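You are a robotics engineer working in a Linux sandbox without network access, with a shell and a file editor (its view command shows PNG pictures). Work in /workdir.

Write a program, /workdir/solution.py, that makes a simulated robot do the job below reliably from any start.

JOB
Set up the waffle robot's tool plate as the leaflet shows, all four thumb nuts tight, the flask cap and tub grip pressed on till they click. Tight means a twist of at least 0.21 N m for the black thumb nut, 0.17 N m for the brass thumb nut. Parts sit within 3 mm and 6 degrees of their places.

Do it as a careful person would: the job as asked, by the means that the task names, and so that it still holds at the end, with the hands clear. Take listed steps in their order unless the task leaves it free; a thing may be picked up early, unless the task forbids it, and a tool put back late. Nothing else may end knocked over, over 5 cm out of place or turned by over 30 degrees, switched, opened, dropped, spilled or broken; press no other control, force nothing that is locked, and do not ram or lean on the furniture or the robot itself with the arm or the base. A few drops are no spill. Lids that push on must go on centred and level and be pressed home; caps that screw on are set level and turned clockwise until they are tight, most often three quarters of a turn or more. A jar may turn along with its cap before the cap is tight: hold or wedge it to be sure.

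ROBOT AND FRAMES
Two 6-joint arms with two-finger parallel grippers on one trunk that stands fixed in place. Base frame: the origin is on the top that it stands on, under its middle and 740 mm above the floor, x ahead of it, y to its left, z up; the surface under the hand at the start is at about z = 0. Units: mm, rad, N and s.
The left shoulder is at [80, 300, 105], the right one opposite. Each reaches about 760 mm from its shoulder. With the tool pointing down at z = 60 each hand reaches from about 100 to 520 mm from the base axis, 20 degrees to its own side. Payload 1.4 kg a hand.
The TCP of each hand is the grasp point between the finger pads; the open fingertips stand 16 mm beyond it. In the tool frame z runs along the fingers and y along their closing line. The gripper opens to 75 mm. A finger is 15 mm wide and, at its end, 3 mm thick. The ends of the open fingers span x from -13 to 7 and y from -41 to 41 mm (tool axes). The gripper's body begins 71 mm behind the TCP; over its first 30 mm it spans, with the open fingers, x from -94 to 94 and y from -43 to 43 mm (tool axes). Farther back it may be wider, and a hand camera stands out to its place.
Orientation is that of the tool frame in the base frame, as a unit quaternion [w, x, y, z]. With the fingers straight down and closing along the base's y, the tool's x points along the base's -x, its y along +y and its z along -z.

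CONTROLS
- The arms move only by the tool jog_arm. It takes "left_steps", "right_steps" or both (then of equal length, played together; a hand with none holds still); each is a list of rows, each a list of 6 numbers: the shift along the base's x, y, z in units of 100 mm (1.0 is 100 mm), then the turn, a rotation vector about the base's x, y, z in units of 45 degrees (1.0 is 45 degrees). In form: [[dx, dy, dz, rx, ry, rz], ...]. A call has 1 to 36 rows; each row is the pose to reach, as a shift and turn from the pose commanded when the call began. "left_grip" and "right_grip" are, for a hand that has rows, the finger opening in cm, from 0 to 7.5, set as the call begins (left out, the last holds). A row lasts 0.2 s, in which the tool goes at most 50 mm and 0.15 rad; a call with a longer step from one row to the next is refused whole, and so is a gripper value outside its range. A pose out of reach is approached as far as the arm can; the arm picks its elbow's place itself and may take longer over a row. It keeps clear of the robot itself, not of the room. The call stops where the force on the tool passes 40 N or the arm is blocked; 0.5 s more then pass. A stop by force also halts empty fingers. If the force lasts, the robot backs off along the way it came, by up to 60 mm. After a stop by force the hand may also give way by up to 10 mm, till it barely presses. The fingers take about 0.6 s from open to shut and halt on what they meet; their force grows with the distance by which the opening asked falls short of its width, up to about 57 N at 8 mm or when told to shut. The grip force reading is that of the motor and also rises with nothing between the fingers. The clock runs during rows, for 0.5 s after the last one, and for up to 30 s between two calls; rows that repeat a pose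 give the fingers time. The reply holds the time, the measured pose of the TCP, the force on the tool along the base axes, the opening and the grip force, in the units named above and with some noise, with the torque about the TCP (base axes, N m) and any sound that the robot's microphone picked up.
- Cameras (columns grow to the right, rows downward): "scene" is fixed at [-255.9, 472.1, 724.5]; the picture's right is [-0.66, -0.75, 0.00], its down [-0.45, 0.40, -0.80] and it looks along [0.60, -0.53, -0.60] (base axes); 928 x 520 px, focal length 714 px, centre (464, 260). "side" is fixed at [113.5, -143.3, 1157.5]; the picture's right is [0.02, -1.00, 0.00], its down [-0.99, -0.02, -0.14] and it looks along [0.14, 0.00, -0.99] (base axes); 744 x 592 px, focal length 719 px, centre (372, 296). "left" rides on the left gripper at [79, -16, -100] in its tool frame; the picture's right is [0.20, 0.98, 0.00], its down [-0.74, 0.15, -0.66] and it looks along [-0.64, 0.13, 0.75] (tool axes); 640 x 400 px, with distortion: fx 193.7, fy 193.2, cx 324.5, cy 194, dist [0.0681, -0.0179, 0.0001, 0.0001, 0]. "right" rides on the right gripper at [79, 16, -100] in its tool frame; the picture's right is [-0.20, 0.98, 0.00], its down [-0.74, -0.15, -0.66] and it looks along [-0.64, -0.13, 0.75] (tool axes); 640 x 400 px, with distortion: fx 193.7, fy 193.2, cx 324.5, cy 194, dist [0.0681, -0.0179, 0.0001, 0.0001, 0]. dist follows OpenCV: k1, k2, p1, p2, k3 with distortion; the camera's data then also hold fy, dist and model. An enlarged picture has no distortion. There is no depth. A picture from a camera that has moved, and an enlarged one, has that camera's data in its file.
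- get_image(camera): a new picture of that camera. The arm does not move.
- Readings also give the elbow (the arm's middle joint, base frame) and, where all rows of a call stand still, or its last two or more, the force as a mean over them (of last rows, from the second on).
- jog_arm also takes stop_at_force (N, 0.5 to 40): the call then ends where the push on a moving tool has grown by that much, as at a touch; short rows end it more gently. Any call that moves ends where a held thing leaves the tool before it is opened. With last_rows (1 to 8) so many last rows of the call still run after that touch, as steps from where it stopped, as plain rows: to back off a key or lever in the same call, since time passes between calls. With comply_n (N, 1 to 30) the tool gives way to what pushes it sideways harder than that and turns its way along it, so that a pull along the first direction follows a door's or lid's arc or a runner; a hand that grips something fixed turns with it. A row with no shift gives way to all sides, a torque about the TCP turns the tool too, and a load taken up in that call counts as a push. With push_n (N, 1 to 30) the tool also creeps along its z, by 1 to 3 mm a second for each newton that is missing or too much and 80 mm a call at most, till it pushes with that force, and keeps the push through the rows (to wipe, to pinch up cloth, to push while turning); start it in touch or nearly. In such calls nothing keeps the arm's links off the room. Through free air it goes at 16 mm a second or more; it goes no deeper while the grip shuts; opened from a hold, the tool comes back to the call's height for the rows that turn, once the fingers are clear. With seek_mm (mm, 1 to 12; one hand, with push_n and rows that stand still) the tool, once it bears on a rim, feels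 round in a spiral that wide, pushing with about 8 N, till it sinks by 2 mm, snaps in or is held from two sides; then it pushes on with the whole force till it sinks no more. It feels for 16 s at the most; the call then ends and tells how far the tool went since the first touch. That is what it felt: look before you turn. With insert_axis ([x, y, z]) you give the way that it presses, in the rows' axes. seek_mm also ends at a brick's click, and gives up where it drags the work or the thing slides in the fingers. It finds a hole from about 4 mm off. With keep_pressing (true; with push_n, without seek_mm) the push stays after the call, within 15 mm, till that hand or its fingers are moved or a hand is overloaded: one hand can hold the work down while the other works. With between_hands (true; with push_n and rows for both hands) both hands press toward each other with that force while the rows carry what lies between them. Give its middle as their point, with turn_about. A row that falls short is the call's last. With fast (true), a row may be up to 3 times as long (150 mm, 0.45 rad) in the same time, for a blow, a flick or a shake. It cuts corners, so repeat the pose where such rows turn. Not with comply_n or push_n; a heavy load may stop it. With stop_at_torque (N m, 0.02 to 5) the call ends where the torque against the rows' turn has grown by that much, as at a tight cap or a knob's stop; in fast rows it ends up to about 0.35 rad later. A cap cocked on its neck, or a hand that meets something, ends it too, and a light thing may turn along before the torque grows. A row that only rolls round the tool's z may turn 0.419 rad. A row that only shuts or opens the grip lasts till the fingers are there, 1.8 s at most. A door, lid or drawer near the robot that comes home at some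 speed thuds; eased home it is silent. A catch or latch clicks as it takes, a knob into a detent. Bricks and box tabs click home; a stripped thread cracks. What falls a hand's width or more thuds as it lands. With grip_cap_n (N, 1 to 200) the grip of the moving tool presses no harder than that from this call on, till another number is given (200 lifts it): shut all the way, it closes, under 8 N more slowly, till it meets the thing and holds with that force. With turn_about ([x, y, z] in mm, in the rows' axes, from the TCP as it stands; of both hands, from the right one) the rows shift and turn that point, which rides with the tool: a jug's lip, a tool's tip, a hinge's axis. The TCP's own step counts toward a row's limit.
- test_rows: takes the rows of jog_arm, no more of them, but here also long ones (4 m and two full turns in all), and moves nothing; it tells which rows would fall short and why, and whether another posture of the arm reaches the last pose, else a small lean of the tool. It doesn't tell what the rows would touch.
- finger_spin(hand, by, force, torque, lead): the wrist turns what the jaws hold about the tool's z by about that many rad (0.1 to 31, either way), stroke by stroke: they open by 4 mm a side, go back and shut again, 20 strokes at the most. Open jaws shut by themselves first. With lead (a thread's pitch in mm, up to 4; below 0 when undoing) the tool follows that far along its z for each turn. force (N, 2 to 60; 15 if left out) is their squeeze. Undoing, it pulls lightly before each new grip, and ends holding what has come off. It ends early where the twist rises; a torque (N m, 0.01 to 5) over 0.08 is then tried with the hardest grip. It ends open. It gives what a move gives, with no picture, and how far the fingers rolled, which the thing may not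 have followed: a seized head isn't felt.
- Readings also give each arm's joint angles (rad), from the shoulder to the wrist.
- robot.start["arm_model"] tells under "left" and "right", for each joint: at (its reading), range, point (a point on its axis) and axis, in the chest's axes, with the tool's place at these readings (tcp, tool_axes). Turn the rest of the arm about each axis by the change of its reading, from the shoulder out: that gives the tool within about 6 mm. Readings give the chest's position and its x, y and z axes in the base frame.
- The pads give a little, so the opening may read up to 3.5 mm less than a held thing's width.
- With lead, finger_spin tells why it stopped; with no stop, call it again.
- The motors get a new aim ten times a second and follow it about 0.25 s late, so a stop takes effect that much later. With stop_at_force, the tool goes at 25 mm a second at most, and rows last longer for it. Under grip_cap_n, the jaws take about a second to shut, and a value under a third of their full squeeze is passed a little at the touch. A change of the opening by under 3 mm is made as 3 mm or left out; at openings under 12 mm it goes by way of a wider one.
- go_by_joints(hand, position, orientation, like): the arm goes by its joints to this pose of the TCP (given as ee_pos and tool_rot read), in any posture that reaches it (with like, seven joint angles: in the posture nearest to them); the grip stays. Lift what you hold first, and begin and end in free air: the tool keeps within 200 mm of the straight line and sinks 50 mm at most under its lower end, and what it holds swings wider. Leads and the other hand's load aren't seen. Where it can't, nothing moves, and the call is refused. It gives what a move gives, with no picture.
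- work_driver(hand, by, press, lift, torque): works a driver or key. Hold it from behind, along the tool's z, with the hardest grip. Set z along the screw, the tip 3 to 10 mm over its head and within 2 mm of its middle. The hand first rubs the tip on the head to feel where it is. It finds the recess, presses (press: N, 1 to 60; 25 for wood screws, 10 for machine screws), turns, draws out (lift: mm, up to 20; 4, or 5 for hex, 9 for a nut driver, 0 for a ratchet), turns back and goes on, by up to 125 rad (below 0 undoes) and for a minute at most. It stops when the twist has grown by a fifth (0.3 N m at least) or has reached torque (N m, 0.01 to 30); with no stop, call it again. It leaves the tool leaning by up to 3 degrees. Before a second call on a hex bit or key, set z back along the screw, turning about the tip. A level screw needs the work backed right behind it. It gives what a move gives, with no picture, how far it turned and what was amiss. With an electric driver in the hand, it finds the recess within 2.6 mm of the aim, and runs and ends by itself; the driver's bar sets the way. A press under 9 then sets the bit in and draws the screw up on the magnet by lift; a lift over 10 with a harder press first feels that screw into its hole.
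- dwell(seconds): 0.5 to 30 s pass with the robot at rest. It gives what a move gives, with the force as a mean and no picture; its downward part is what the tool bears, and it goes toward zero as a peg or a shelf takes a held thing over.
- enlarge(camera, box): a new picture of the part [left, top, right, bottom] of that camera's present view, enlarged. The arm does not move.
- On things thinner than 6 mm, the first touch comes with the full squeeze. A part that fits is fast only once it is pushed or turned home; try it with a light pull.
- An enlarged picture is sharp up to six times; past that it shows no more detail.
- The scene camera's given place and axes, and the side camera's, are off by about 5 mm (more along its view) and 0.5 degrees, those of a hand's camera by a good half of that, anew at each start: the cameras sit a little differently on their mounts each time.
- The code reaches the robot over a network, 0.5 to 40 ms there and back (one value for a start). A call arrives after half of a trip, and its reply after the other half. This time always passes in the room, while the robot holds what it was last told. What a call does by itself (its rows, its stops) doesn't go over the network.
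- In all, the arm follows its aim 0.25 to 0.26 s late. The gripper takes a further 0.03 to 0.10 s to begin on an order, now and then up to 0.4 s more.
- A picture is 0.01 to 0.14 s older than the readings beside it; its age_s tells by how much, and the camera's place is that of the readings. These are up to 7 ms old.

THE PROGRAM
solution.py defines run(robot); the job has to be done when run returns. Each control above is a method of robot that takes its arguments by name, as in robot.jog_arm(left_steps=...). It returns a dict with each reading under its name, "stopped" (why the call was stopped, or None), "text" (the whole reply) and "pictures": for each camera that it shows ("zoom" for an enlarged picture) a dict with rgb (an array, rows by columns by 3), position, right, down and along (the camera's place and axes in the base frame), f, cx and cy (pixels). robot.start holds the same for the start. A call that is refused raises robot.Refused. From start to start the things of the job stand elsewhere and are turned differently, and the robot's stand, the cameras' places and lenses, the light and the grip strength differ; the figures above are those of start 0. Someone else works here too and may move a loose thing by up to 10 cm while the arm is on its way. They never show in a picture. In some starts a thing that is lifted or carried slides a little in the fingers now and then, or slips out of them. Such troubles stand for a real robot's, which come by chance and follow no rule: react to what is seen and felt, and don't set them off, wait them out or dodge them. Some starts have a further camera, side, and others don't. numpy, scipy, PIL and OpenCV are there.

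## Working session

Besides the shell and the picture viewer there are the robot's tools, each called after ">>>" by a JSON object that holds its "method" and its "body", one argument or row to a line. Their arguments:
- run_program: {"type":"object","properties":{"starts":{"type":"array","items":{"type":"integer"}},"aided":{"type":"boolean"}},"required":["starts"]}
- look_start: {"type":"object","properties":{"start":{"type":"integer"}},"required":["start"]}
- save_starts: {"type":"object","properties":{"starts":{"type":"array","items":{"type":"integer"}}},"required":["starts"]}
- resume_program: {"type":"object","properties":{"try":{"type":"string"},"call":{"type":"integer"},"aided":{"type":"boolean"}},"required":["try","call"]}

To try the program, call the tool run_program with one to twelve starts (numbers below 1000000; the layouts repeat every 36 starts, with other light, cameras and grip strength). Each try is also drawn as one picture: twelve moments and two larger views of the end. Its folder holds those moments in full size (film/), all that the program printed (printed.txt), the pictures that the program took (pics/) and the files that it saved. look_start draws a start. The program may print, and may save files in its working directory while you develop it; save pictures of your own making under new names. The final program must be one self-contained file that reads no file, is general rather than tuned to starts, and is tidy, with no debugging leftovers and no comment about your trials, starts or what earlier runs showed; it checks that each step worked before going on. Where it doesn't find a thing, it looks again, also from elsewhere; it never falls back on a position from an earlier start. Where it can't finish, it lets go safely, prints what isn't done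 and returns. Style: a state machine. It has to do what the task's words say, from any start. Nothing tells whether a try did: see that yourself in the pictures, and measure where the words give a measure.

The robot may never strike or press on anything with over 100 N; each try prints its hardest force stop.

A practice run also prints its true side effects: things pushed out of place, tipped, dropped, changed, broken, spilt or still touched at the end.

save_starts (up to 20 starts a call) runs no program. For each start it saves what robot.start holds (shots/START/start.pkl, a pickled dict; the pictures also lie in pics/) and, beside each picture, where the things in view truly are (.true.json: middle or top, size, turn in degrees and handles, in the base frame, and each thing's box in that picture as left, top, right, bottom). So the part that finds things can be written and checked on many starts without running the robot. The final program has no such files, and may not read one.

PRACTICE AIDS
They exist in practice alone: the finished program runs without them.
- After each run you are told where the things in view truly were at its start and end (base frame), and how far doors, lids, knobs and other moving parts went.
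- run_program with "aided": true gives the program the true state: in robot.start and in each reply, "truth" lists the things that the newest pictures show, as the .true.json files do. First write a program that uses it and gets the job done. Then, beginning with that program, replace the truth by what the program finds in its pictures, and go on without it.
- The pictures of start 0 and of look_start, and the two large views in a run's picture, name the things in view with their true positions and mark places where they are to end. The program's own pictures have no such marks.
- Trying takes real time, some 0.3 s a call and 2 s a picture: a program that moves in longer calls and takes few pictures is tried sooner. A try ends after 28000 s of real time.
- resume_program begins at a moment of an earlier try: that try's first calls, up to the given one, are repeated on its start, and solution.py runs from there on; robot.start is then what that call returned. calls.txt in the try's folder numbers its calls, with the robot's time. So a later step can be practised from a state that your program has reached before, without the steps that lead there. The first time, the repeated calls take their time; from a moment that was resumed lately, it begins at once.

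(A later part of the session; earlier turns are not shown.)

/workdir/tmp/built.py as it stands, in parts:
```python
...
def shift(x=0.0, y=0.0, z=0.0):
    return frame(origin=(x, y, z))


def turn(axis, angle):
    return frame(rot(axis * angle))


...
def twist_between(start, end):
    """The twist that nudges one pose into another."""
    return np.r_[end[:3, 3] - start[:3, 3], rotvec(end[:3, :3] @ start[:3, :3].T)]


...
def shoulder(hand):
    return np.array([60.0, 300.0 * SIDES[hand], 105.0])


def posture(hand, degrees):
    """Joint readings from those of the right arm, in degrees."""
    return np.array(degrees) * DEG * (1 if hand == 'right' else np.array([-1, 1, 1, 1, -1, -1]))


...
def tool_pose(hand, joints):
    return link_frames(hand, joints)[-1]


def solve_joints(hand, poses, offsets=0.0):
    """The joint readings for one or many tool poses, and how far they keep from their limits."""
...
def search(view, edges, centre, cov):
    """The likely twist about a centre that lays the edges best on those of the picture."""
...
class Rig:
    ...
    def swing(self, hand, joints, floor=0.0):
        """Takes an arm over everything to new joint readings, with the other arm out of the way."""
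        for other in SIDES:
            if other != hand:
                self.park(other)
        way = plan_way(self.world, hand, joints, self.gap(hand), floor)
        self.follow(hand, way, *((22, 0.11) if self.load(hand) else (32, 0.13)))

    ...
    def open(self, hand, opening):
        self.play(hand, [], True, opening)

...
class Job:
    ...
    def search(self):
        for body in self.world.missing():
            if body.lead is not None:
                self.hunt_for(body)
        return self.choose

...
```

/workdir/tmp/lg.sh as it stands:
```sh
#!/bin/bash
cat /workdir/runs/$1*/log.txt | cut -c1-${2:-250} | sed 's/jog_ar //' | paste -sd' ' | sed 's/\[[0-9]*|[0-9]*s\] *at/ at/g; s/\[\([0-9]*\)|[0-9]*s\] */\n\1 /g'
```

```bash
cd /workdir; tmp/lg.sh 028_start13 200 | tail -32 | cut -c1-200; echo; tmp/lg.sh 028_start14 150 | grep -E "^[0-9]+ (CHOOSE|APPROACH|SEARCH|LOSE|BACK|PUT|!!|hunt|SURVEY|FINISH)" | cut -c1-130
```

```text
547 view 146 left pull 0.75 stand 0.98 brush 0.87 
547 hunt tub 14 poses -> [205.1 -202.8 0.9][-0 -0 -56] 3s 
548 l 35 [70.8 -31.6 19.9]  -> [194.4 -161.3 324.6] F [-4 4 13] M [-0.25 -0.27 0.07] gap 36.7 2.4  left hand out of reach, approached as far as the arm can: row 31 (row 31: joint 4   at [-8.4 -17.5 12
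551 view 147 left stand 0.86 plate 0.79 flask 0.91 
551 hunt tub 27 poses -> [204.9 -202.5 1.1][-0 -0 -56] 6s 
551 CHOOSE batter tub try 2 missing [] 
551 APPROACH tub right w50 tilt 30 skew 0 at [205 -202 0] -> final 
552 l 28 [-39.7 667.1 23.9]  -> [331.1 -32.0 298.4] F [-2 0 -3] M [-0.04 -0.01 0.01] gap 36.1 0.0  left hand out of reach, approached as far as the arm can: row 7 (row 7: joint 4 at  at [133.6 -570.2 
553 r 9 [-50.0 -36.8 -157.7]  -> [186.5 -275.7 110.6] F [0 2 2] M [-0.04 0.03 -0.04] gap 63.7 0.0   t896  at [-51.0 -82.9 -3.5] 
554 r 1 [0.0 0.0 0.0] {'right_grip': 6.4} -> [186.5 -275.7 110.6] F [-0 1 1] M [-0.03 0.05 -0.03] gap 63.7 0.0   t896 
555 view 148 right plate 0.93 flask 0.93 pull 1.00 tub 0.75 
556 r 10 [-63.6 19.6 -58.8]  -> [156.2 -263.5 90.3] F [2 0 -1] M [-0.02 -0.06 -0.05] gap 63.7 0.0  right hand out of reach, approached as far as the arm can: row 5 (row 5: the arm w  at [-82.0 -70.2 2
557 view 149 right tub 0.79 
558 r 11 [-64.2 30.7 -25.7]  -> [156.3 -263.5 90.2] F [2 0 1] M [-0.02 -0.02 -0.01] gap 63.7 0.0  right hand out of reach, approached as far as the arm can: row 1 (row 1: the arm wo  at [-81.3 -70.6 5
559 view 150 right tub 0.79 
559 GRASP  
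560 r 16 [-57.4 10.3 13.7]  -> [156.3 -263.5 90.2] F [1 -0 -0] M [-0.03 0.00 -0.01] gap 63.7 0.0  right hand out of reach, approached as far as the arm can: row 2 (row 2: the arm wo  at [-81.3 -70.5 6
561 r 16 [-49.6 -5.2 159.3]  -> [149.6 -266.7 127.7] F [1 1 -0] M [-0.03 -0.04 -0.03] gap 63.7 0.0  right hand out of reach, approached as far as the arm can: row 6 (row 6: joint 4   at [-88.0 -73.7 1
562 r 20 [107.2 -70.7 182.1]  -> [149.7 -264.9 128.2] F [-2 -2 -2] M [0.05 0.02 -0.01] gap 63.7 0.0  right hand out of reach, approached as far as the arm can: row 2 (row 2: joint 4  at [-87.8 -71.9 1
563 r 20 [37.4 -25.5 -29.2]  -> [145.4 -263.1 127.3] F [2 0 1] M [0.02 -0.04 0.03] gap 63.7 0.0  right hand out of reach, approached as far as the arm can: row 1 (row 1: joint 4 at   at [-92.1 -70.1 1
564 r 1 [0.0 0.0 0.0] {'grip_cap_n': 200.0, 'right_grip': 0.0} -> [144.6 -262.6 126.9] F [2 -0 2] M [0.00 -0.03 0.04] gap 0.0 34.9   t906 
565 r 1 [0.0 0.0 0.0] {'right_grip': 6.4} -> [144.2 -262.5 127.0] F [-1 -1 -2] M [0.00 -0.01 0.04] gap 64.4 0.0   t907  at [-0.2 -0.9 -22.2] 
566 BACK_OFF   at [-0.2 -0.9 -24.2] 
567 BACK_OFF   at [-0.2 -0.9 -24.2] 
568 BACK_OFF   at [-0.2 -0.9 -24.2] 
569 BACK_OFF   at [-0.2 -0.9 -24.2] 
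570 BACK_OFF   at [-0.2 -0.9 -24.2] 
571 BACK_OFF   at [-0.2 -0.9 -24.2] 
572 BACK_OFF   at [-0.2 -0.9 -24.2] 
573 BACK_OFF   at [-0.2 -0.9 -24.2] 
574 BACK_OFF   at [-0.2 -0.9 -24.2] 
575 REPORT 

0 SURVEY  
81 CHOOSE tub cradle try 0 missing [] 
81 APPROACH cradle right w58 tilt 0 skew 0 at [288 -278 -0] -> final 
105 CHOOSE flask holder try 0 missing [] 
105 APPROACH holder left w58 tilt 0 skew 0 at [455 216 -0] -> final 
129 CHOOSE fork dock try 0 missing [] 
129 APPROACH dock left w30 tilt 0 skew 0 at [302 228 -0] -> final 
152 CHOOSE black nut of the tub cradle try 0 missing [] 
152 APPROACH nut right w28 tilt 0 skew 0 at [197 70 0] -> final 
174 CHOOSE black nut of the tub cradle try 1 missing [] 
216 CHOOSE black nut of the flask holder try 0 missing [] 
216 APPROACH nut left w28 tilt 0 skew 0 at [442 77 -0] -> final 
239 SEARCH  
246 hunt nut 12 poses -> [197.9 -122.3 -40.5][1 -9 11] 1s 
253 hunt nut 23 poses -> None 2s 
260 hunt nut 33 poses -> [235.5 -99.1 21.5][0 -1 11] 3s 
260 CHOOSE black nut of the flask holder try 1 missing [] 
260 APPROACH nut right w28 tilt 4 skew 0 at [236 -99 21] -> final 
273 !! Blocked 
273 BACK_OFF  
274 PUT_BACK  
275 !! Blocked 
275 BACK_OFF  
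276 PUT_BACK  
277 !! Slipped 
277 LOSE_LOAD  
279 SEARCH  
287 hunt nut 12 poses -> [234.0 -100.5 27.4][-9 9 68] 1s 
295 hunt nut 22 poses -> [111.0 -95.8 14.6][25 -113 -113] 2s 
295 CHOOSE black nut of the flask holder try 2 missing [] 
295 APPROACH nut right w28 tilt -9 skew 20 at [111 -96 14] -> [252 -449 14] 
309 SEARCH  
317 hunt nut 12 poses -> [98.8 -78.3 9.4][85 -30 -30] 1s 
324 hunt nut 23 poses -> None 1s 
331 hunt nut 33 poses -> [234.4 -100.0 21.6][0 1 11] 2s 
331 CHOOSE black nut of the flask holder try 3 missing [] 
331 SEARCH  
338 hunt cap 11 poses -> [60.6 -91.1 1.1][2 -2 11] 1s 
343 hunt cap 21 poses -> [60.2 -91.8 0.0][-0 -0 11] 1s 
343 CHOOSE black nut of the flask holder try 3 missing [] 
343 APPROACH nut right w28 tilt 0 skew 0 at [234 -100 22] -> final 
357 !! Blocked 
357 BACK_OFF  
358 PUT_BACK  
359 !! Slipped 
359 LOSE_LOAD  
361 SEARCH  
369 hunt nut 12 poses -> [233.1 -100.5 28.1][-13 -10 -123] 1s 
377 hunt nut 23 poses -> [234.5 -100.7 21.4][-2 -6 -123] 2s 
377 CHOOSE black nut of the flask holder try 4 missing [] 
377 APPROACH nut right w28 tilt -1 skew 0 at [235 -100 22] -> final 
390 !! Blocked 
390 BACK_OFF  
391 PUT_BACK  
392 !! Blocked 
392 BACK_OFF  
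393 !! Slipped 
393 LOSE_LOAD  
395 SEARCH  
403 hunt nut 12 poses -> [234.2 -100.8 27.5][-9 -12 -122] 1s 
411 hunt nut 22 poses -> [86.2 -92.8 12.3][37 92 110] 2s 
411 CHOOSE black nut of the flask holder try 5 missing [] 
411 APPROACH nut right w28 tilt -30 skew 0 at [85 -92 12] -> final 
433 SEARCH  
439 hunt nut 12 poses -> [234.7 -15.0 38.9][177 17 0] 1s 
446 hunt nut 22 poses -> [235.6 -15.3 37.6][-177 -18 3] 1s 
446 CHOOSE black nut of the flask holder try 6 missing [] 
446 APPROACH nut right w28 tilt 49 skew 0 at [236 -16 37] -> [234 33 26] 
460 !! Slipped 
460 LOSE_LOAD  
462 SEARCH  
469 hunt nut 12 poses -> None 1s 
475 hunt nut 23 poses -> None 1s 
482 hunt nut 34 poses -> [110.1 93.1 19.6][-143 -12 -38] 2s 
482 CHOOSE black nut of the flask holder try 7 missing [] 
482 APPROACH nut left w28 tilt 0 skew 0 at [439 131 -0] -> final 
503 CHOOSE black nut of the flask holder try 8 missing [] 
546 CHOOSE black nut of the fork dock try 0 missing [] 
546 FINISH  
```

View /workdir/runs/028_start14/film.png

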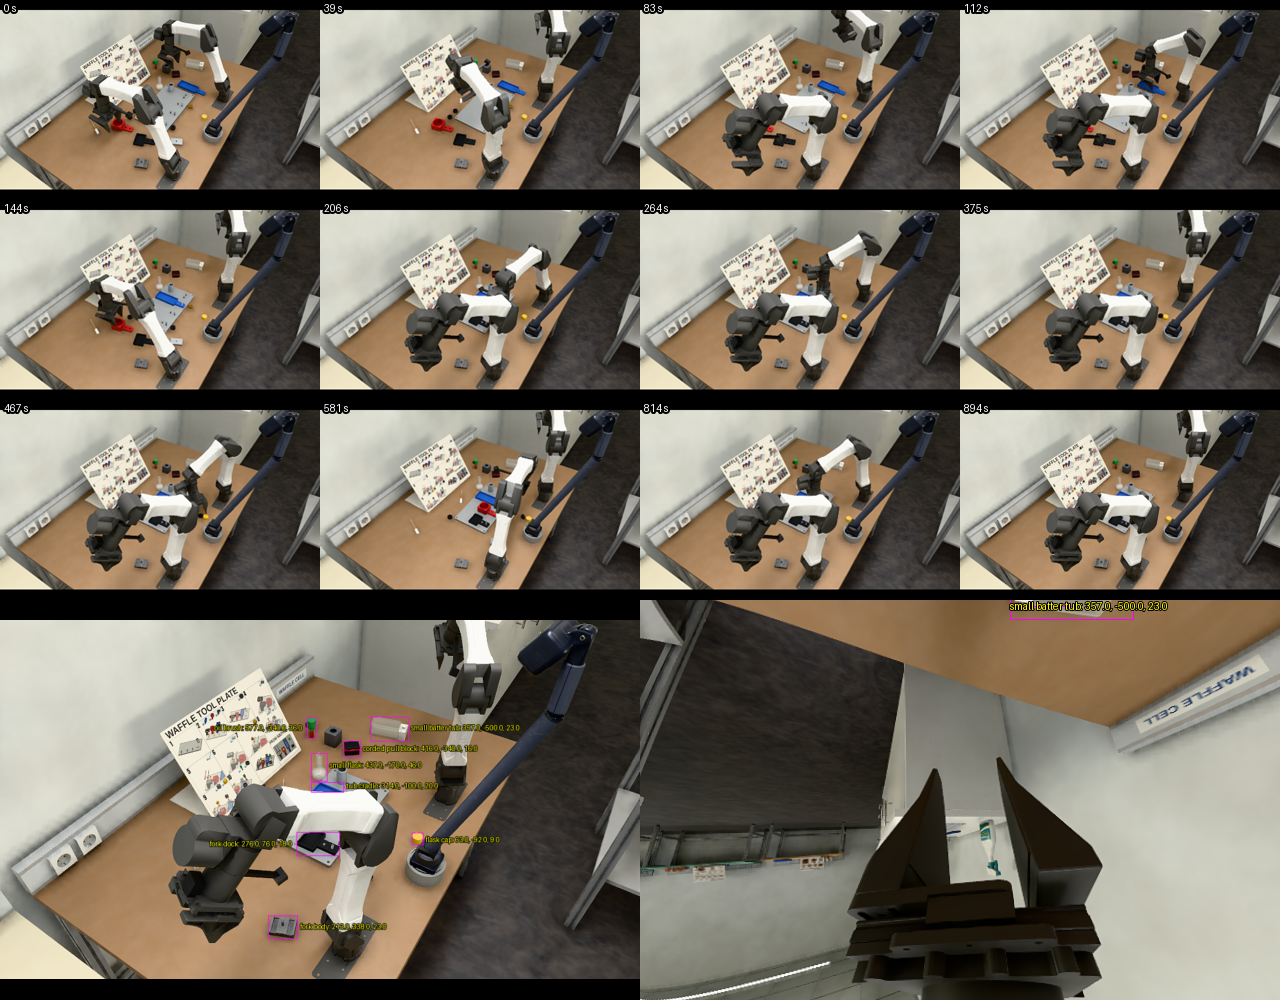

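```bash
cd /workdir && tmp/lg.sh 028_start14 190 | awk '$1>=216 && $1<=246' | cut -c1-190; echo; tmp/lg.sh 028_start13 330 | awk '$1>=527 && $1<=546' | cut -c1-330
```

```text
216 view 51 right nut 0.86 cradle 1.00 brass 0.94 plate 0.95 
216 CHECK [0.1 -0.0 0.2] 0.6 
216 CHOOSE black nut of the flask holder try 0 missing [] 
216 APPROACH nut left w28 tilt 0 skew 0 at [442 77 -0] -> final 
217 r 33 [-32.5 -444.9 228.1]  -> [200.0 -538.5 304.5] F [1 -2 3] M [-0.01 -0.02 0.03] gap 39.5 0.1   t329  at [2.5 -0.3 0.6] 
218 l 30 [249.2 -457.3 -187.3]  -> [444.0 80.8 119.5] F [-1 0 2] M [0.00 0.00 0.01] gap 35.0 0.1   t336  at [-1.9 -0.7 0.5] 
219 l 1 [0.0 0.0 0.0] {'left_grip': 4.2} -> [444.2 79.9 118.9] F [-3 3 -1] M [-0.02 -0.01 -0.02] gap 42.0 0.0   t337 
220 view 52 left skewer 0.79 plate 0.92 nut 0.89 nut 0.87 
221 l 6 [2.0 -0.1 -71.8]  -> [445.2 80.9 48.1] F [3 -1 2] M [0.07 0.07 0.03] gap 42.0 0.0   t339  at [-0.1 0.1 -0.9] 
222 view 53 left nut 0.87 
223 l 2 [0.6 1.7 -19.9]  -> [445.3 82.3 28.4] F [-0 0 2] M [0.04 0.01 0.01] gap 42.0 0.0   t340  at [-0.2 0.1 0.1] 
224 view 54 left nut 0.88 
224 GRASP  
225 l 1 [0.4 -0.0 -5.9]  -> [444.7 82.2 19.2] F [5 -3 0] M [0.00 0.10 0.05] gap 42.0 0.0   t340  at [-1.0 0.0 -3.1] 
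226 l 1 [-0.2 0.0 4.6]  -> [446.6 82.1 23.3] F [3 -4 -0] M [0.02 0.01 0.01] gap 42.0 0.0   t341  at [0.9 0.0 1.0] 
227 l 1 [-0.0 -1.0 -1.3]  -> [446.3 81.5 23.0] F [-1 0 -2] M [0.02 0.03 -0.03] gap 42.0 0.1   t342  at [0.6 -0.5 0.6] 
228 l 1 [-0.2 0.1 -4.3]  -> [445.6 81.0 19.8] F [-0 1 1] M [-0.03 0.09 -0.02] gap 42.0 0.0   t343  at [-0.0 -1.0 1.4] 
229 l 1 [0.0 0.0 0.0] {'grip_cap_n': 200.0, 'left_grip': 0.0} -> [446.3 80.9 20.0] F [-4 2 -0] M [0.01 -0.03 0.02] gap 26.2 58.0   t344 
230 l 2 [0.0 -0.5 10.7]  -> [446.6 80.6 27.9] F [-1 -1 -3] M [-0.02 -0.07 -0.02] gap 26.2 57.7   t345  at [0.3 -0.4 -0.1] 
231 view 55 left nut 0.81 
231 held err [207.1 90.2 -13.7][0.2 -0.2 -179.9] slide [-1.9 0.2 1.2][-0.0 -0.1 0.2] 
231 CARRY  
232 l 33 [-206.4 -91.3 35.0]  -> [240.0 -10.0 66.5] F [1 1 1] M [0.00 0.00 -0.04] gap 26.2 58.3   t352  at [0.2 -0.4 0.7] 
233 view 56 left holder 0.97 plate 0.95 nut 0.80 
233 held err [0.8 0.7 24.2][0.4 -0.0 -0.0] slide [-1.8 0.2 1.0][-0.0 -0.1 0.2] 
233 ALIGN  
234 l 2 [-1.2 -0.5 -10.2]  -> [238.4 -10.5 55.9] F [2 -2 1] M [0.06 0.04 -0.01] gap 26.2 58.3   t353  at [-0.4 0.1 -0.4] 
235 view 57 left holder 0.98 plate 0.98 nut 0.86 
235 held err [-0.9 0.3 13.6][0.4 0.0 0.2] slide [-1.7 0.2 0.9][-0.0 -0.1 0.2] 
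235 INSERT [-0.9 0.3 13.6][0.4 0.0 0.2] 
236 l 3 [0.8 0.4 -8.8]  -> [238.4 -10.9 51.1] F [1 1 11] M [0.08 0.00 0.09] gap 26.2 57.9   t355  at [-0.6 -0.2 3.8] 
236 RELEASE [-0.9 -0.5 8.9][-0.7 0.6 0.3] 
237 l 1 [0.0 0.0 0.0] {'left_grip': 3.3} -> [238.5 -11.2 48.1] F [-0 0 3] M [0.00 0.08 0.00] gap 33.2 0.0   t356 
238 l 4 [-0.6 0.2 31.4]  -> [239.2 -11.1 76.2] F [-2 2 -3] M [-0.03 -0.03 0.02] gap 33.2 0.1   t357  at [0.5 -0.2 0.1] 
239 view 58 left holder 0.97 plate 0.91 nut 0.19 
239 SEARCH  
240 l 25 [-42.8 549.3 227.4]  -> [196.8 540.6 305.5] F [-0 -2 -3] M [0.08 -0.02 0.02] gap 33.2 0.0   t363  at [-0.7 2.4 1.6] 
241 r 22 [-4.1 469.0 -121.4]  -> [194.4 -68.3 183.7] F [-1 -4 -2] M [0.03 0.04 -0.01] gap 39.5 0.1   t368  at [-0.3 -1.6 -0.7] 
246 view 59 right cradle 0.94 dock 0.97 plate 0.93 holder 0.97 clamp 0.98 skewer 0.88 nut 0.92 brass 0.97 cap 0.39 
246 hunt nut 12 poses -> [197.9 -122.3 -40.5][1 -9 11] 1s 

527 r 1 [0.0 0.0 0.0] {'right_grip': 6.4} -> [229.1 -228.4 95.4] F [2 1 1] M [-0.03 0.05 0.01] gap 63.4 0.2   t852 
528 view 143 right cradle 0.88 plate 0.94 brush 0.88 grip 0.77 stand 1.00 flask 0.86 holder 0.91 tub 0.73 
529 r 5 [-8.5 19.4 -26.4]  -> [226.0 -205.6 85.2] F [2 -1 2] M [0.01 0.03 0.03] gap 63.4 0.0  right hand out of reach, approached as far as the arm can: row 4 (row 4: the arm would meet the robot's body; short by 4.0 mm and 0.0 rad) t853  at [-11.8 -12.7 21.7] 
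530 view 144 right tub 0.76 flask 0.98 
531 r 5 [-14.2 -5.6 -37.3]  -> [226.4 -199.8 76.1] F [1 -1 2] M [-0.04 0.02 0.04] gap 63.4 0.0  right hand out of reach, approached as far as the arm can: row 3 (row 3: the arm would meet the robot's body; short by 12.0 mm and 0.0 rad) t855  at [-10.5 -7.0 42.8] 
532 view 145 right tub 0.76 flask 0.88 
532 GRASP  
533 r 7 [-17.0 -11.4 -25.6]  -> [226.3 -199.8 76.0] F [-0 -2 2] M [-0.04 0.03 0.03] gap 63.4 0.0  right hand out of reach, approached as far as the arm can: row 2 (row 2: the arm would meet the robot's body; short by 6.0 mm and 0.0 rad) t856  at [-10.6 -6.9 48.3] 
534 r 7 [-20.6 -14.8 -16.8]  -> [226.3 -199.9 76.0] F [1 -0 2] M [-0.01 0.07 0.01] gap 63.4 0.1  right hand out of reach, approached as far as the arm can: row 2 (row 2: the arm would meet the robot's body; short by 5.0 mm and 0.0 rad) t857  at [-10.6 -7.0 48.3] 
535 r 7 [-23.3 -17.2 -7.7]  -> [226.3 -199.9 75.9] F [0 -1 1] M [-0.02 0.05 0.02] gap 63.4 0.1  right hand out of reach, approached as far as the arm can: row 2 (row 2: the arm would meet the robot's body; short by 5.0 mm and 0.0 rad) t858  at [-10.6 -6.9 48.2] 
536 r 7 [0.1 0.6 -34.3]  -> [227.9 -198.3 72.6] F [1 -0 2] M [0.01 0.08 0.06] gap 63.4 0.1  right hand out of reach, approached as far as the arm can: row 2 (row 2: the arm would meet the robot's body; short by 3.0 mm and 0.0 rad) t859  at [-9.0 -5.3 48.9] 
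537 r 1 [0.0 0.0 0.0] {'grip_cap_n': 200.0, 'right_grip': 0.0} -> [228.5 -198.2 71.9] F [0 0 2] M [-0.03 0.02 0.00] gap 0.0 34.1   t860 
538 r 1 [0.0 0.0 0.0] {'right_grip': 6.4} -> [228.3 -198.5 71.2] F [-1 -0 -0] M [-0.04 0.01 0.03] gap 63.7 0.0   t861 
539 r 4 [0.2 -0.4 63.5]  -> [230.1 -197.2 135.9] F [-1 -1 -3] M [0.04 -0.05 0.01] gap 63.7 0.0   t862  at [1.5 1.1 36.7] 
539 SEARCH  
540 r 16 [-20.8 -76.9 260.5]  -> [238.0 -237.6 267.0] F [-1 -2 -4] M [0.08 -0.07 0.03] gap 63.7 0.1  right hand out of reach, approached as far as the arm can: row 7 (row 7: joint 4 at its end (1 is at the shoulder); short by 13.0 mm and 0.07 rad) t864  at [40.5 300.6 -36.9] 
541 l 22 [140.0 -516.2 61.0]  -> [335.2 22.0 365.8] F [3 -3 6] M [0.04 0.10 0.01] gap 36.1 0.1   t870 
542 l 21 [-203.7 -135.2 -202.1]  -> [132.7 -112.9 179.2] F [1 -1 2] M [-0.01 0.00 -0.04] gap 36.1 0.1  left hand out of reach, approached as far as the arm can: row 20 (row 20: the arm would meet the other arm; short by 7.0 mm and 0.035 rad) t874  at [0.0 -0.8 12.6] 
```

```bash
cd /workdir && R=runs/028_start14 && python3 tmp/m.py tmp/o.jpg 2 1 $R/v057.jpg $R/v058.jpg $R/v059.jpg $R/v060.jpg; python3 -c "
from PIL import Image
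for i in (57,58,59,60,61): print(Image.open('/workdir/runs/028_start14/v%03d.jpg'%i).size)
print(Image.open('/workdir/tmp/o.jpg').size)"; cat tmp/m.py
```

```text
(640, 397)
(640, 397)
(783, 552)
(986, 493)
(670, 643)
(1972, 1104)
import sys, numpy as np, cv2
from PIL import Image
# usage: m.py out cols scale files...
out,cols,sc=sys.argv[1],int(sys.argv[2]),float(sys.argv[3])
ims=[np.array(Image.open(f).convert('RGB')) for f in sys.argv[4:]]
h=int(max(i.shape[0] for i in ims)*sc); w=int(max(i.shape[1] for i in ims)*sc)
rows=(len(ims)+cols-1)//cols
W=np.zeros((rows*h,cols*w,3),np.uint8)
for k,(i,f) in enumerate(zip(ims,sys.argv[4:])):
    j=cv2.resize(i,None,fx=sc,fy=sc,interpolation=cv2.INTER_AREA)[:h,:w].copy()
    cv2.putText(j,f.split('/')[-1][:-4],(3,14),0,0.45,(255,0,255),1)
    W[k//cols*h:k//cols*h+j.shape[0],k%cols*w:k%cols*w+j.shape[1]]=j
Image.fromarray(W).save(out)
```

```bash
cd /workdir && R=runs/028_start14 && python3 tmp/m.py tmp/o.jpg 2 1 $R/v057.jpg $R/v058.jpg; python3 tmp/m.py tmp/o2.jpg 2 0.8 $R/v059.jpg $R/v060.jpg $R/v061.jpg
```

```text
(no output)
```

View /workdir/tmp/o.jpg

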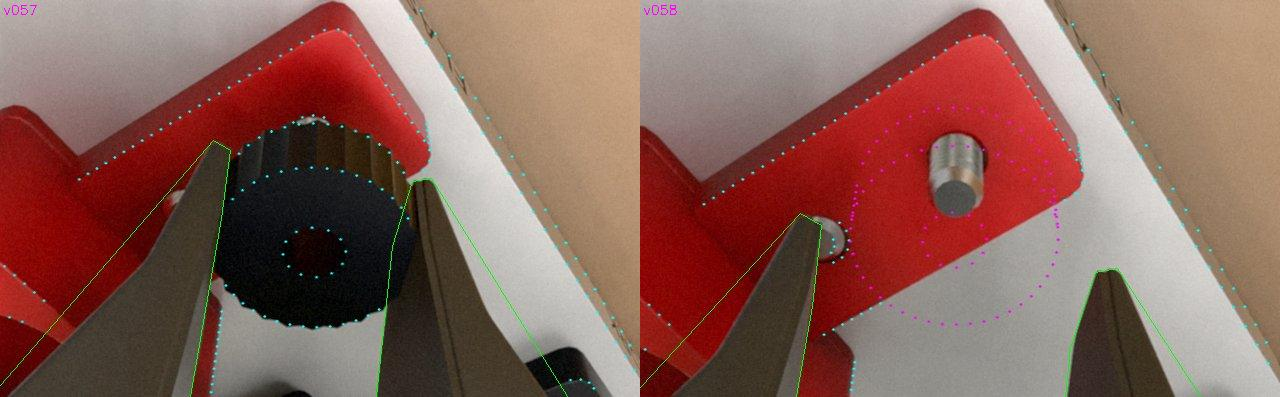

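View /workdir/tmp/o2.jpg

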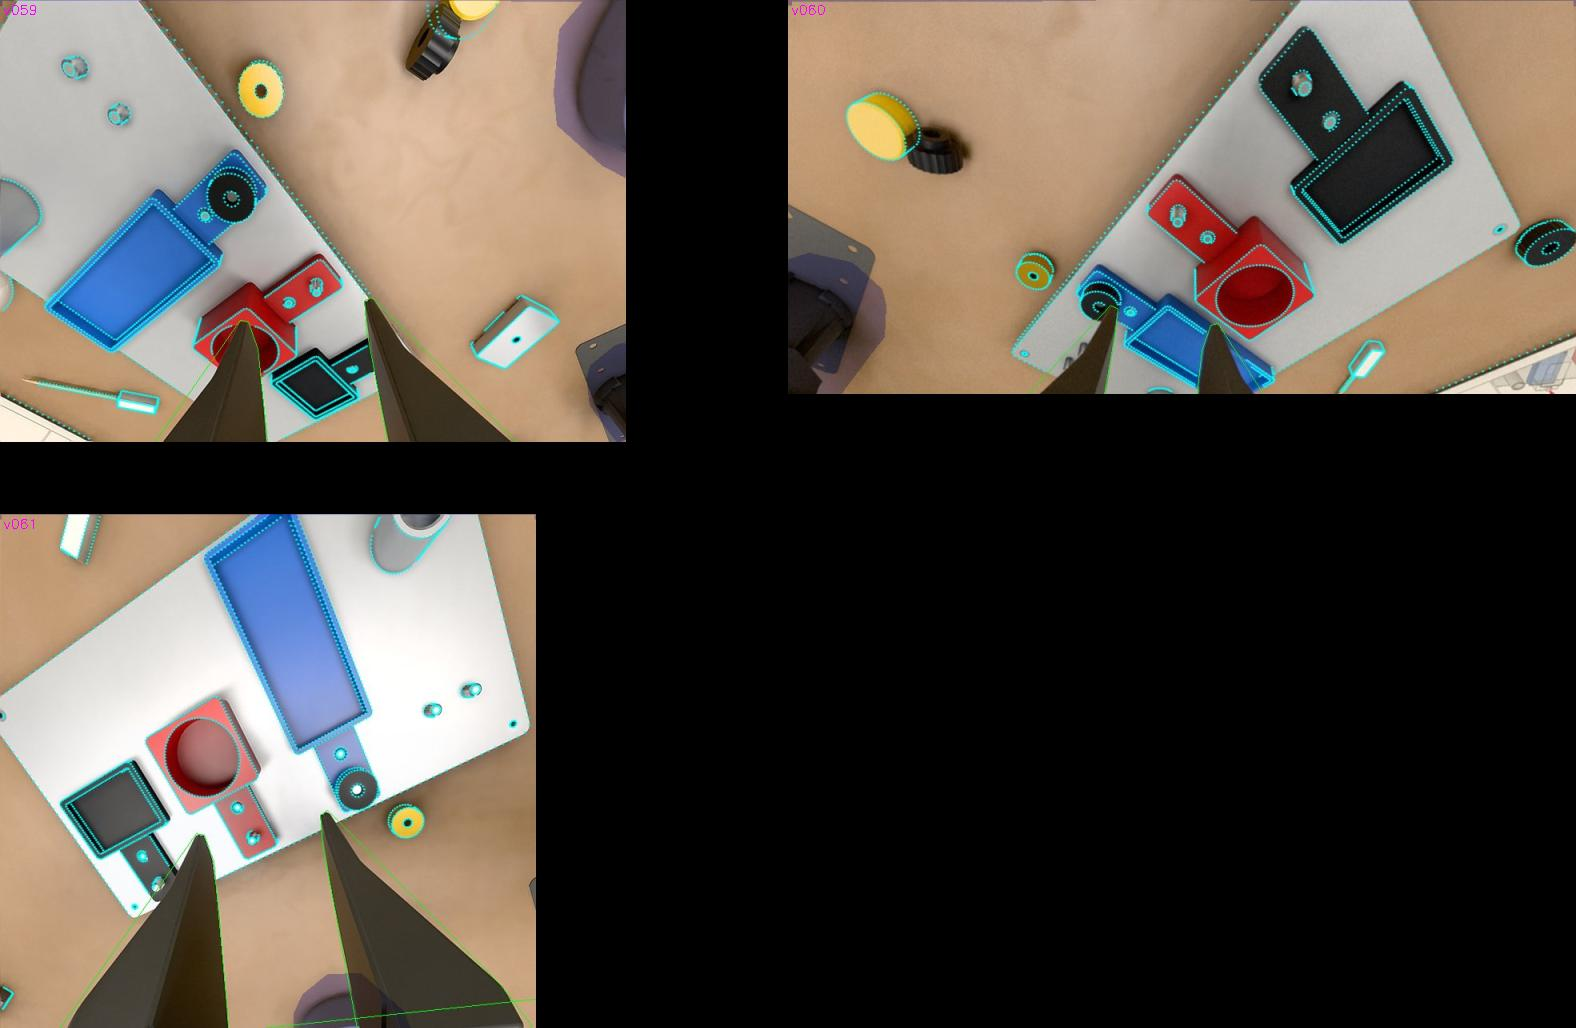

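```bash
cd /workdir && cat > tmp/ins.py <<'EOF'
import sys,re,glob,collections
D=collections.defaultdict(list)
for r in sys.argv[1:]:
  for fn in sorted(glob.glob('/workdir/runs/%s*/log.txt'%r)):
    part=None;F=None;n=0;final=False
    for l in open(fn):
        m=re.search(r'APPROACH (\w+).*-> (final)?',l)
        if m: part=m[1];final=bool(m[2]);n=0
        m=re.search(r' F \[(\S+) (\S+) (\S+)\]',l)
        if m: F=m[3]
        if 'INSERT' in l: n+=1
        m=re.search(r'(RELEASE|PRESS) \[(\S+) (\S+) (\S+)\]',l)
        if m and final and n:
            D[part].append('%s/%s%s'%(m[4],F,'*%d'%n if n>1 else ''));n=0
for k,v in D.items(): print(k,' '.join(v))
EOF
python3 tmp/ins.py 023 025 026 028; grep -c "out of reach" runs/02[3-8]*/log.txt | tr '\n' ' '
```

```text
cradle -0.5/8 -0.7/8 -0.2/4 -0.1/3 -0.1/4 -0.8/6 -0.3/8 -0.3/3 0.1/5 -0.6/9 -0.3/8 -0.1/2 -0.6/6 -0.3/6 -0.4/3 1.4/10 -0.6/6 -0.3/5 -0.8/8 -0.2/6
holder -0.7/4 -1.3/3 -0.8/6 -0.8/4 -1.1/3 -0.0/0 -0.3/7 -0.2/9 -0.2/10 -0.6/5 -1.0/9 -0.7/8 -1.0/3 -0.8/3 0.7/3*2 -1.3/5 -0.8/4 -1.1/3 -0.5/2
dock -0.6/7 -0.5/9 0.3/8 -0.9/6 -1.2/1 -1.1/2 -0.9/5 -1.1/6 -1.6/6
nut 7.4/11 7.4/10 6.4/8 7.0/10 7.0/6 6.9/10 7.2/8 6.7/11 6.9/12 6.8/10 7.1/11 6.2/10 7.3/9 6.1/3 6.8/9 6.8/2 6.7/9 6.5/7 6.9/10 7.4/12 6.8/10 8.9/11 5.2/3 6.8/8 7.3/8 6.9/10 7.1/6
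body 0.1/3 -0.5/7 -0.8/7 -0.2/8 0.2/7 -0.3/9 0.1/3
skewer -0.9/7 -1.1/8*2 -1.0/10 0.3/7 0.0/2 -0.7/2 -0.9/3 -0.1/7*2 -0.6/4 -0.9/6 -0.5/6 -1.5/6 -0.8/1 -1.1/3
clamp -1.8/4 -0.9/4 -1.4/4 -1.1/2 -1.2/2 -1.1/7 -1.7/7
brass 6.1/4 5.4/3 4.4/3 5.3/2 4.5/4 4.7/8 4.8/3
tub 0.4/5*5 0.0/9*4 0.3/7*2 0.1/8 0.0/8 -0.4/9 1.4/5*2 -0.7/8 0.0/8*2 -0.3/11 -0.1/7*4 -0.1/6 0.1/8 0.1/8*3 0.3/8*3 0.5/11
flask -0.5/4 -0.3/8 0.1/10 0.3/10 -1.0/6 -0.2/10 -0.6/10 0.1/14 -0.0/13 -0.0/12 -0.5/9 -0.7/7 0.0/10 -0.1/3 -0.4/6
grip -0.2/3 2.8/-1 1.6/2 -0.9/0 3.0/2 -0.1/1 2.6/0 -1.1/-1 -0.2/0 -0.8/0 1.6/-1 3.0/-1 2.7/-1 1.9/-4 4.1/1 1.4/-1 1.4/-0 -1.3/1 2.2/-3 1.6/1 -0.2/1 0.9/-2 0.0/-4 1.0/-1 -0.7/-0 0.1/0 -1.1/-2 -1.2/-3 1.3/-0 -2.3/-1 1.1/1 -1.1/0 2.3/2 2.1/-4 0.9/-0 -0.7/-5 -0.1/-4 2.3/2 2.4/1 1.5/1 1.7/2 1.6/1 0.9/1 2.5/2 2.2/2 3.1/1
cap 2.8/2 3.1/1 3.4/2 3.5/2 2.6/2 3.6/2 4.2/5 3.1/2 2.5/1
brush -1.2/4 -0.8/8 -1.2/4 -1.5/10 -0.9/8 -0.9/10 -1.1/6 -1.3/7 -1.4/9
pull -0.3/10 -1.3/6 -0.4/8 -0.9/9 -0.7/8 -1.1/10 -1.5/5 -0.8/5
runs/023_start0/log.txt:0 runs/023_start3/log.txt:0 runs/023_start5/log.txt:0 runs/023_start6/log.txt:0 runs/024_start5/log.txt:0 runs/024_start6/log.txt:0 runs/025_start0/log.txt:14 runs/025_start3/log.txt:16 runs/025_start5/log.txt:24 runs/025_start6/log.txt:3 runs/026_start1/log.txt:0 runs/026_start2/log.txt:0 runs/026_start4/log.txt:0 runs/026_start7/log.txt:0 runs/026_start8/log.txt:0 runs/026_start9/log.txt:0 runs/027_start1/log.txt:0 runs/028_start10/log.txt:0 runs/028_start11/log.txt:0 runs/028_start12/log.txt:0 runs/028_start13/log.txt:22 runs/028_start14/log.txt:0 runs/028_start15/log.txt:1 
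```

```bash
cd /workdir && for s in 10 11 12 15; do echo start $s; tmp/lg.sh 028_start$s 150 | grep -E "^[0-9]+ (APPROACH|SEARCH|LOSE|BACK|PUT|!!|hunt|SURVEY)" | sed 's/APPROACH //; s/ skew 0//; s/ at \[[^]]*\]//; s/ -> final//' | cut -c1-80 | paste -sd'|'; done; grep -h "out of reach" runs/02[3-8]*/log.txt | grep -o "row [0-9]*: [a-zA-Z' 0-9]*" | sed 's/row [0-9]*: //' | sort | uniq -c
```

```text
start 10
0 SURVEY  |130 cradle right w30 tilt 0 |153 holder left w30 tilt 0 |178 dock left w30 tilt 0 |202 nut right w28 tilt 0 |269 nut right w28 tilt 0 |335 nut left w28 tilt 0 |399 body right w60 tilt 0 |423 skewer left w12 tilt 0 |444 skewer left w12 tilt 0 |465 clamp left w60 tilt 0 |489 brass left w24 tilt 0 |553 tub right w50 tilt 0 |575 flask right w21 tilt -9 |602 grip right w27 tilt 19 -> [395 -392 11] |621 grip right w32 tilt 49 -> [310 -278 12] |640 grip right w32 tilt 0 |665 cap right w29 tilt 0 |691 brush right w30 tilt -10 |719 pull right w37 tilt 10 
start 11
0 SURVEY  |59 cradle right w30 tilt 0 |82 holder left w30 tilt 10 |110 dock left w30 tilt 0 |135 nut right w28 tilt 0 |197 nut right w28 tilt 0 |259 nut left w28 tilt -20 |328 body left w60 tilt 0 |350 skewer left w12 tilt 0 -> [255 400 0] |371 skewer left w12 tilt 0 |392 skewer left w12 tilt 1 |415 clamp right w60 tilt 0 |440 brass right w24 tilt 0 |506 tub right w50 tilt 0 |535 flask right w21 tilt 0 |559 grip right w32 tilt 19 -> [395 -392 11] |580 grip right w32 tilt 49 -> [310 -278 12] |599 grip right w32 tilt 10 |622 cap right w29 tilt 0 |647 brush right w30 tilt -9 |673 pull right w51 tilt 30 -> [182 -132 0] |694 pull right w37 tilt 0 
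start 12
0 SURVEY  |56 cradle right w30 tilt 0 |79 holder left w30 tilt 9 |103 dock right w30 tilt 0 |127 nut right w28 tilt 0 |189 nut left w28 tilt 0 |257 nut right w28 tilt 0 |322 body left w44 tilt 20 |345 skewer left w12 tilt -20 |365 skewer left w12 tilt -10 |385 clamp left w60 tilt 0 |411 brass right w24 tilt 0 |476 tub right w50 tilt 0 |505 flask right w21 tilt -29 |529 grip right w32 tilt 1 -> [392 -385 11] |549 grip right w32 tilt 49 -> [389 -94 12] |568 grip right w32 tilt 0 |593 cap right w29 tilt 0 |617 brush right w30 tilt 0 |643 pull right w37 tilt 0 
start 15
0 SURVEY  |56 cradle right w30 tilt 0 |61 SEARCH  |67 hunt cradle 15 poses -> [303.9 -405.9 -0.2][0 1 -93] 14s |73 hunt cradle 28 poses -> [303.9 -405.9 -0.1][0 1 -93] 13s |73 cradle right w58 tilt 0 |96 holder left w30 tilt 10 |120 dock left w30 tilt 0 |145 nut right w28 tilt 0 |207 nut right w28 tilt 0 |270 nut right w28 tilt 0 |333 body right w44 tilt 0 |355 skewer left w12 tilt -10 |378 skewer left w12 tilt 0 |399 clamp left w36 tilt 0 |425 brass right w24 tilt 0 |493 tub right w50 tilt 0 -> [134 -5 0] |514 tub right w50 tilt 0 |535 flask right w21 tilt -19 |559 grip right w32 tilt -10 -> [392 -385 11] |578 grip right w32 tilt 49 -> [389 -94 12] |598 grip right w32 tilt 0 |622 cap right w29 tilt 0 |648 brush right w30 tilt 0 |676 pull right w51 tilt 9 
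     62 joint 4 at its end 
      1 the arm can't take that pose from this posture
      2 the arm would meet the other arm
     15 the arm would meet the robot's body
```

```bash
cd /workdir && for r in 025_start0 025_start3 025_start5 025_start6 028_start15; do tmp/lg.sh $r 420 | grep -B3 -m1 "out of reach" | cut -c1-400 | sed 's/F \[.*gap/gap/' ; echo; done; tmp/lg.sh 028_start12 200 | awk '$1>=488 && $1<=505' | cut -c1-170
```

```text
282 r 1 [2.6 -2.4 6.4]  -> [406.4 -200.7 104.9] gap 31.2 56.7   t348  at [-0.2 -0.3 -0.2] 
283 view 77 right tub 0.67 cap 1.00 brass 0.88 pull 0.98 grip 0.91 
283 held err [-3.8 2.7 10.1][0.0 -1.4 -0.5] slide [-0.7 -0.2 -0.5][0.4 0.0 0.1] 
284 r 1 [4.0 -1.9 2.1]  -> [406.8 -201.1 104.6] gap 31.2 56.6  right hand out of reach, approached as far as the arm can: row 1 (row 1: joint 4 at its end (1 is at the shoulder); short by 4.0 mm and 0.017 rad) t349  at [-3.8 2.2 -2.3] 

262 r 4 [-1.1 0.2 28.2]  -> [398.9 -203.4 116.1] gap 31.1 57.9   t367  at [0.7 0.1 -2.3] 
263 view 62 right tub 0.79 cap 0.98 plate 0.98 grip 0.95 
263 held err [0.1 -0.0 -0.3][0.8 0.7 0.2] slide [-0.2 0.0 1.2][0.1 -0.5 0.2] 
264 r 2 [-0.5 0.0 13.9]  -> [398.1 -203.3 117.3] gap 31.1 58.0  right hand out of reach, approached as far as the arm can: row 1 (row 1: joint 4 at its end (1 is at the shoulder); short by 7.0 mm and 0.017 rad) t367  at [-0.4 -0.2 -11.3] 

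226 r 4 [-0.1 0.3 -3.0]  -> [402.4 -207.8 85.3] gap 31.2 56.0   t292  at [0.5 0.4 5.3] 
227 r 5 [-0.2 0.1 -5.5]  -> [401.7 -207.3 84.1] gap 31.2 55.5   t294  at [-0.3 0.8 7.1] 
227 ALIGN  
228 r 3 [-0.4 -0.2 32.5]  -> [401.6 -208.3 94.9] gap 31.2 55.7  right hand out of reach, approached as far as the arm can: row 3 (row 3: joint 4 at its end (1 is at the shoulder); short by 10.0 mm and 0.017 rad) t295  at [-0.5 -0.1 -12.1] 

221 r 4 [0.2 -0.1 -3.0]  -> [391.4 10.5 106.6] gap 31.4 49.7   t270  at [-4.7 -4.0 0.1] 
222 r 4 [0.3 -0.1 -3.0]  -> [392.4 10.1 103.3] gap 31.4 50.1   t271  at [-3.7 -4.5 -0.3] 
222 ALIGN  
223 r 4 [-1.2 -1.8 28.8]  -> [396.1 12.7 124.2] gap 31.4 50.2  right hand out of reach, approached as far as the arm can: row 4 (row 4: joint 4 at its end (1 is at the shoulder); short by 8.0 mm and 0.0 rad) t273  at [0.1 -1.1 -8.2] 

488 l 2 [-0.3 -0.3 0.0]  -> [302.6 -32.0 74.3] gap 22.3 54.7   t808  at [0.9 1.0 0.6] 
489 l 2 [-0.1 -0.1 -0.1]  -> [302.5 -32.5 74.3] gap 22.3 54.2   t809  at [0.9 0.6 0.7] 
490 l 2 [0.4 0.4 -0.2]  -> [302.5 -32.8 74.2] gap 22.3 54.1   t810  at [1.1 0.4 0.7] 
491 l 1 [0.0 0.0 0.0] {'left_grip': 3.6} -> [302.9 -33.0 74.5] gap 36.3 0.1  left hand out of reach, approached as far as the arm can: row 1 (row 1: the arm can't take that pose from this posture; short by 0.0 mm and 0.052 rad) t811 

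488 view 136 right tub 0.66 
488 held err [-108.8 -330.6 -7.9][0.0 -0.1 -13.1] slide [-0.1 0.3 -0.7][-0.1 -0.0 -0.0] 
488 CARRY  
489 r 24 [112.5 338.7 28.3]  -> [354.2 -199.6 72.5] F [2 0 1] M [0.00 0.06 0.03] gap 49.4 53.8   t805  at [1.0 -0.4 -0.3] 
490 view 137 right plate 0.89 holder 0.99 cradle 0.88 stand 1.00 pull 1.00 brush 0.95 tub 0.69 
490 held err [1.2 -0.8 23.8][0.6 0.1 0.1] slide [0.1 0.4 -0.7][-0.2 0.0 -0.0] 
490 ALIGN  
491 r 2 [-1.4 0.8 -9.7]  -> [351.8 -198.2 63.2] F [2 -0 1] M [0.04 0.06 0.03] gap 49.4 54.3   t806  at [-0.8 -0.0 0.4] 
492 view 138 right plate 0.87 holder 0.99 cradle 0.87 stand 1.00 brush 0.96 tub 0.70 
492 held err [-1.0 0.0 14.4][0.1 0.3 0.4] slide [0.1 0.4 -0.7][-0.3 -0.0 -0.0] 
492 INSERT [-1.0 0.0 14.4][0.1 0.3 0.4] 
493 r 3 [0.8 0.2 -7.4]  -> [352.2 -197.6 60.3] F [4 -0 14] M [0.25 0.05 0.00] gap 49.4 54.3   t807  at [-0.7 0.3 4.6] 
493 ALIGN  
494 r 1 [-0.8 -0.6 7.3]  -> [352.8 -198.2 61.8] F [-6 -2 -2] M [0.06 -0.05 0.00] gap 49.4 54.0   t808  at [-0.1 -0.2 -0.9] 
495 view 139 right plate 0.87 holder 1.00 cradle 0.86 stand 1.00 brush 0.95 tub 0.71 
495 held err [0.3 0.9 13.3][0.2 -0.1 0.3] slide [0.1 0.4 -0.7][-0.3 -0.0 -0.0] 
495 INSERT [0.3 0.9 13.3][0.2 -0.1 0.3] 
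496 r 3 [0.9 -0.5 -6.7]  -> [352.3 -197.5 60.1] F [7 1 13] M [0.19 0.49 0.02] gap 49.4 53.9   t810  at [-0.5 1.4 4.3] 
496 ALIGN  
497 r 1 [-0.9 -0.5 7.5]  -> [352.3 -197.5 63.1] F [-2 -1 -2] M [0.06 0.01 -0.01] gap 49.4 54.0   t811  at [-0.5 1.4 0.3] 
498 view 140 right plate 0.88 holder 1.00 cradle 0.85 stand 1.00 brush 0.97 tub 0.72 
498 held err [-0.3 1.2 14.4][0.4 -0.0 -0.0] slide [0.1 0.4 -0.8][-0.3 -0.0 -0.0] 
499 r 1 [0.3 -0.4 -0.3]  -> [352.8 -198.4 62.9] F [-3 -1 -3] M [0.03 -0.02 0.02] gap 49.4 53.2   t812  at [0.0 -0.0 -0.0] 
500 view 141 right plate 0.88 holder 0.99 cradle 0.85 stand 1.00 brush 0.94 tub 0.70 
500 held err [0.3 -0.1 14.1][-0.1 -0.2 0.1] slide [0.1 0.4 -0.8][-0.3 0.0 -0.0] 
500 INSERT [0.3 -0.1 14.1][-0.1 -0.2 0.1] 
501 r 3 [0.9 1.4 -7.2]  -> [353.2 -197.9 57.0] F [0 -1 -0] M [0.01 0.04 -0.03] gap 49.4 54.1   t813  at [0.3 0.0 1.1] 
502 r 4 [0.0 -0.1 -9.0]  -> [352.5 -197.9 49.2] F [5 1 8] M [0.12 0.49 0.00] gap 49.4 53.8   t814  at [-0.4 0.0 2.3] 
502 RELEASE [-0.1 0.3 0.3][-0.1 -0.0 0.0] 
503 r 1 [0.0 0.0 0.0] {'right_grip': 5.5} -> [352.3 -198.5 47.4] F [-1 0 1] M [-0.01 0.02 0.00] gap 55.4 0.0   t815 
504 r 4 [-1.4 -0.9 30.6]  -> [351.7 -199.2 74.6] F [0 0 -2] M [0.01 0.01 -0.03] gap 55.4 0.1   t817  at [-0.6 -0.6 -0.8] 
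505 view 142 right plate 0.90 holder 0.99 cradle 0.82 tub 0.76 
505 CHECK [-0.6 -0.8 0.5] 1.7 
505 CHOOSE flask try 0 missing [] 
505 APPROACH flask right w21 tilt -29 skew 0 at [585 -516 -0] -> final 
```

```bash
cd /workdir && cat > dev/selfcol.py <<'EOF'
import pickle,re
rig=J.rig
rng=np.random.default_rng(1);out=[]
for hand in ('right','left'):
    other='left' if hand=='right' else 'right'
    rig.swing(hand,posture(hand,(0,5,-5,-6,0,0)))
    cmd=rig.servos[hand].command;q0=solve_joints(hand,cmd)[0]
    n=0
    while n<(500 if hand=='right' else 150):
        if rng.random()<0.7:
            a=rng.uniform(-1.5,1.7)*-SIDES[hand];r=rng.uniform(70,270);p=shoulder(hand)*(1,1,0)+(r*np.cos(a),r*np.sin(a),rng.uniform(10,40))
        else:
            p=np.array([rng.uniform(40,260),rng.uniform(-150,200)*-SIDES[hand],rng.uniform(10,40)])
        T=shift(*p)@turn(Z,rng.uniform(-np.pi,np.pi))@turn(Y,rng.choice([0,0,10,-10,20,-20,30,-30,40,50])*DEG)@FINGERS_DOWN
        hs=np.arange(120,-1,-5)
        Ts=np.array([shift(z=h)@T for h in hs]);qs,sp=solve_joints(hand,Ts)
        ok=sp>1*DEG
        if not ok[-1]: continue
        first=max([i+1 for i in range(len(ok)) if not ok[i]],default=0)
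        Ts,qs=Ts[first:],qs[first:]
        pre=[tool_pose(hand,q) for q in np.linspace(q0,qs[0],9)[1:-1]]
        poses=pre+list(Ts)
        rows=[(twist_between(cmd,P)/ROW_UNITS).tolist() for P in poses]
        try: r=R.test_rows(**{hand+'_steps':rows})
        except Exception as e: log('refused',e);continue
        n+=1;out.append((hand,np.array(poses),len(pre),r['text']))
        if n<4: log(r['text'])
pickle.dump(out,open('selfcol.pkl','wb'))
EOF
echo '{"keep":0,"pics":0,"script":"/workdir/dev/selfcol.py"}' > dev/cfg.json
```

```text
(no output)
```

>>> {"method": "run_program", "body": {
  "starts": [13]
}}

```text
start 13: the program ran to its end; ended at 122 s after 712 calls; force stops 0; side effects: none; picture: runs/029_start13/film.png
truly, at the start (base frame, mm): fork dock middle [278.0, 405.0, 6.0], turned -169.0 degrees; flask holder middle [408.0, 368.0, 18.0], turned -83.0 degrees; tub cradle middle [161.0, -65.0, 8.0], turned -98.0 degrees; fork body middle [335.0, 613.0, 23.0], turned -113.0 degrees; fork skewer middle [452.0, 505.0, 6.0], turned -126.0 degrees; fork skewer middle [315.0, 539.0, 6.0], turned -85.0 degrees; fork clamp middle [142.0, 505.0, 8.0], turned 128.0 degrees; small flask middle [274.0, -308.0, 46.0], turned -77.0 degrees; small batter tub middle [200.0, -205.0, 23.0], turned -56.0 degrees; corded pull block middle [510.0, -251.0, 16.0], turned 2.0 degrees; oil brush middle [313.0, -69.0, 36.0], turned 108.0 degrees; black thumb nut middle [159.0, 271.0, 8.0], turned -43.0 degrees; black thumb nut middle [437.0, 66.0, 8.0], turned -151.0 degrees; black thumb nut middle [445.0, 203.0, 8.0], turned -113.0 degrees; brass thumb nut middle [434.0, 126.0, 8.0], turned -107.0 degrees; flask cap middle [436.0, -25.0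, 9.0], turned -11.0 degrees
truly, at the end (base frame, mm): fork dock middle [278.0, 405.0, 6.0], turned -169.0 degrees; flask holder middle [408.0, 368.0, 18.0], turned -83.0 degrees; tub cradle middle [161.0, -65.0, 8.0], turned -98.0 degrees; fork body middle [335.0, 613.0, 23.0], turned -113.0 degrees; fork skewer middle [452.0, 505.0, 6.0], turned -126.0 degrees; fork skewer middle [315.0, 539.0, 6.0], turned -85.0 degrees; fork clamp middle [142.0, 505.0, 8.0], turned 128.0 degrees; small flask middle [274.0, -308.0, 46.0], turned -77.0 degrees; small batter tub middle [200.0, -205.0, 23.0], turned -56.0 degrees; corded pull block middle [510.0, -251.0, 16.0], turned 2.0 degrees; oil brush middle [313.0, -69.0, 36.0], turned 108.0 degrees; black thumb nut middle [159.0, 271.0, 8.0], turned -43.0 degrees; black thumb nut middle [437.0, 66.0, 8.0], turned -151.0 degrees; black thumb nut middle [445.0, 203.0, 8.0], turned -113.0 degrees; brass thumb nut middle [434.0, 126.0, 8.0], turned -107.0 degrees; flask cap middle [436.0, -25.0, 9.0], turned -11.0 degrees
real 316 cpu 63 MB 410
```

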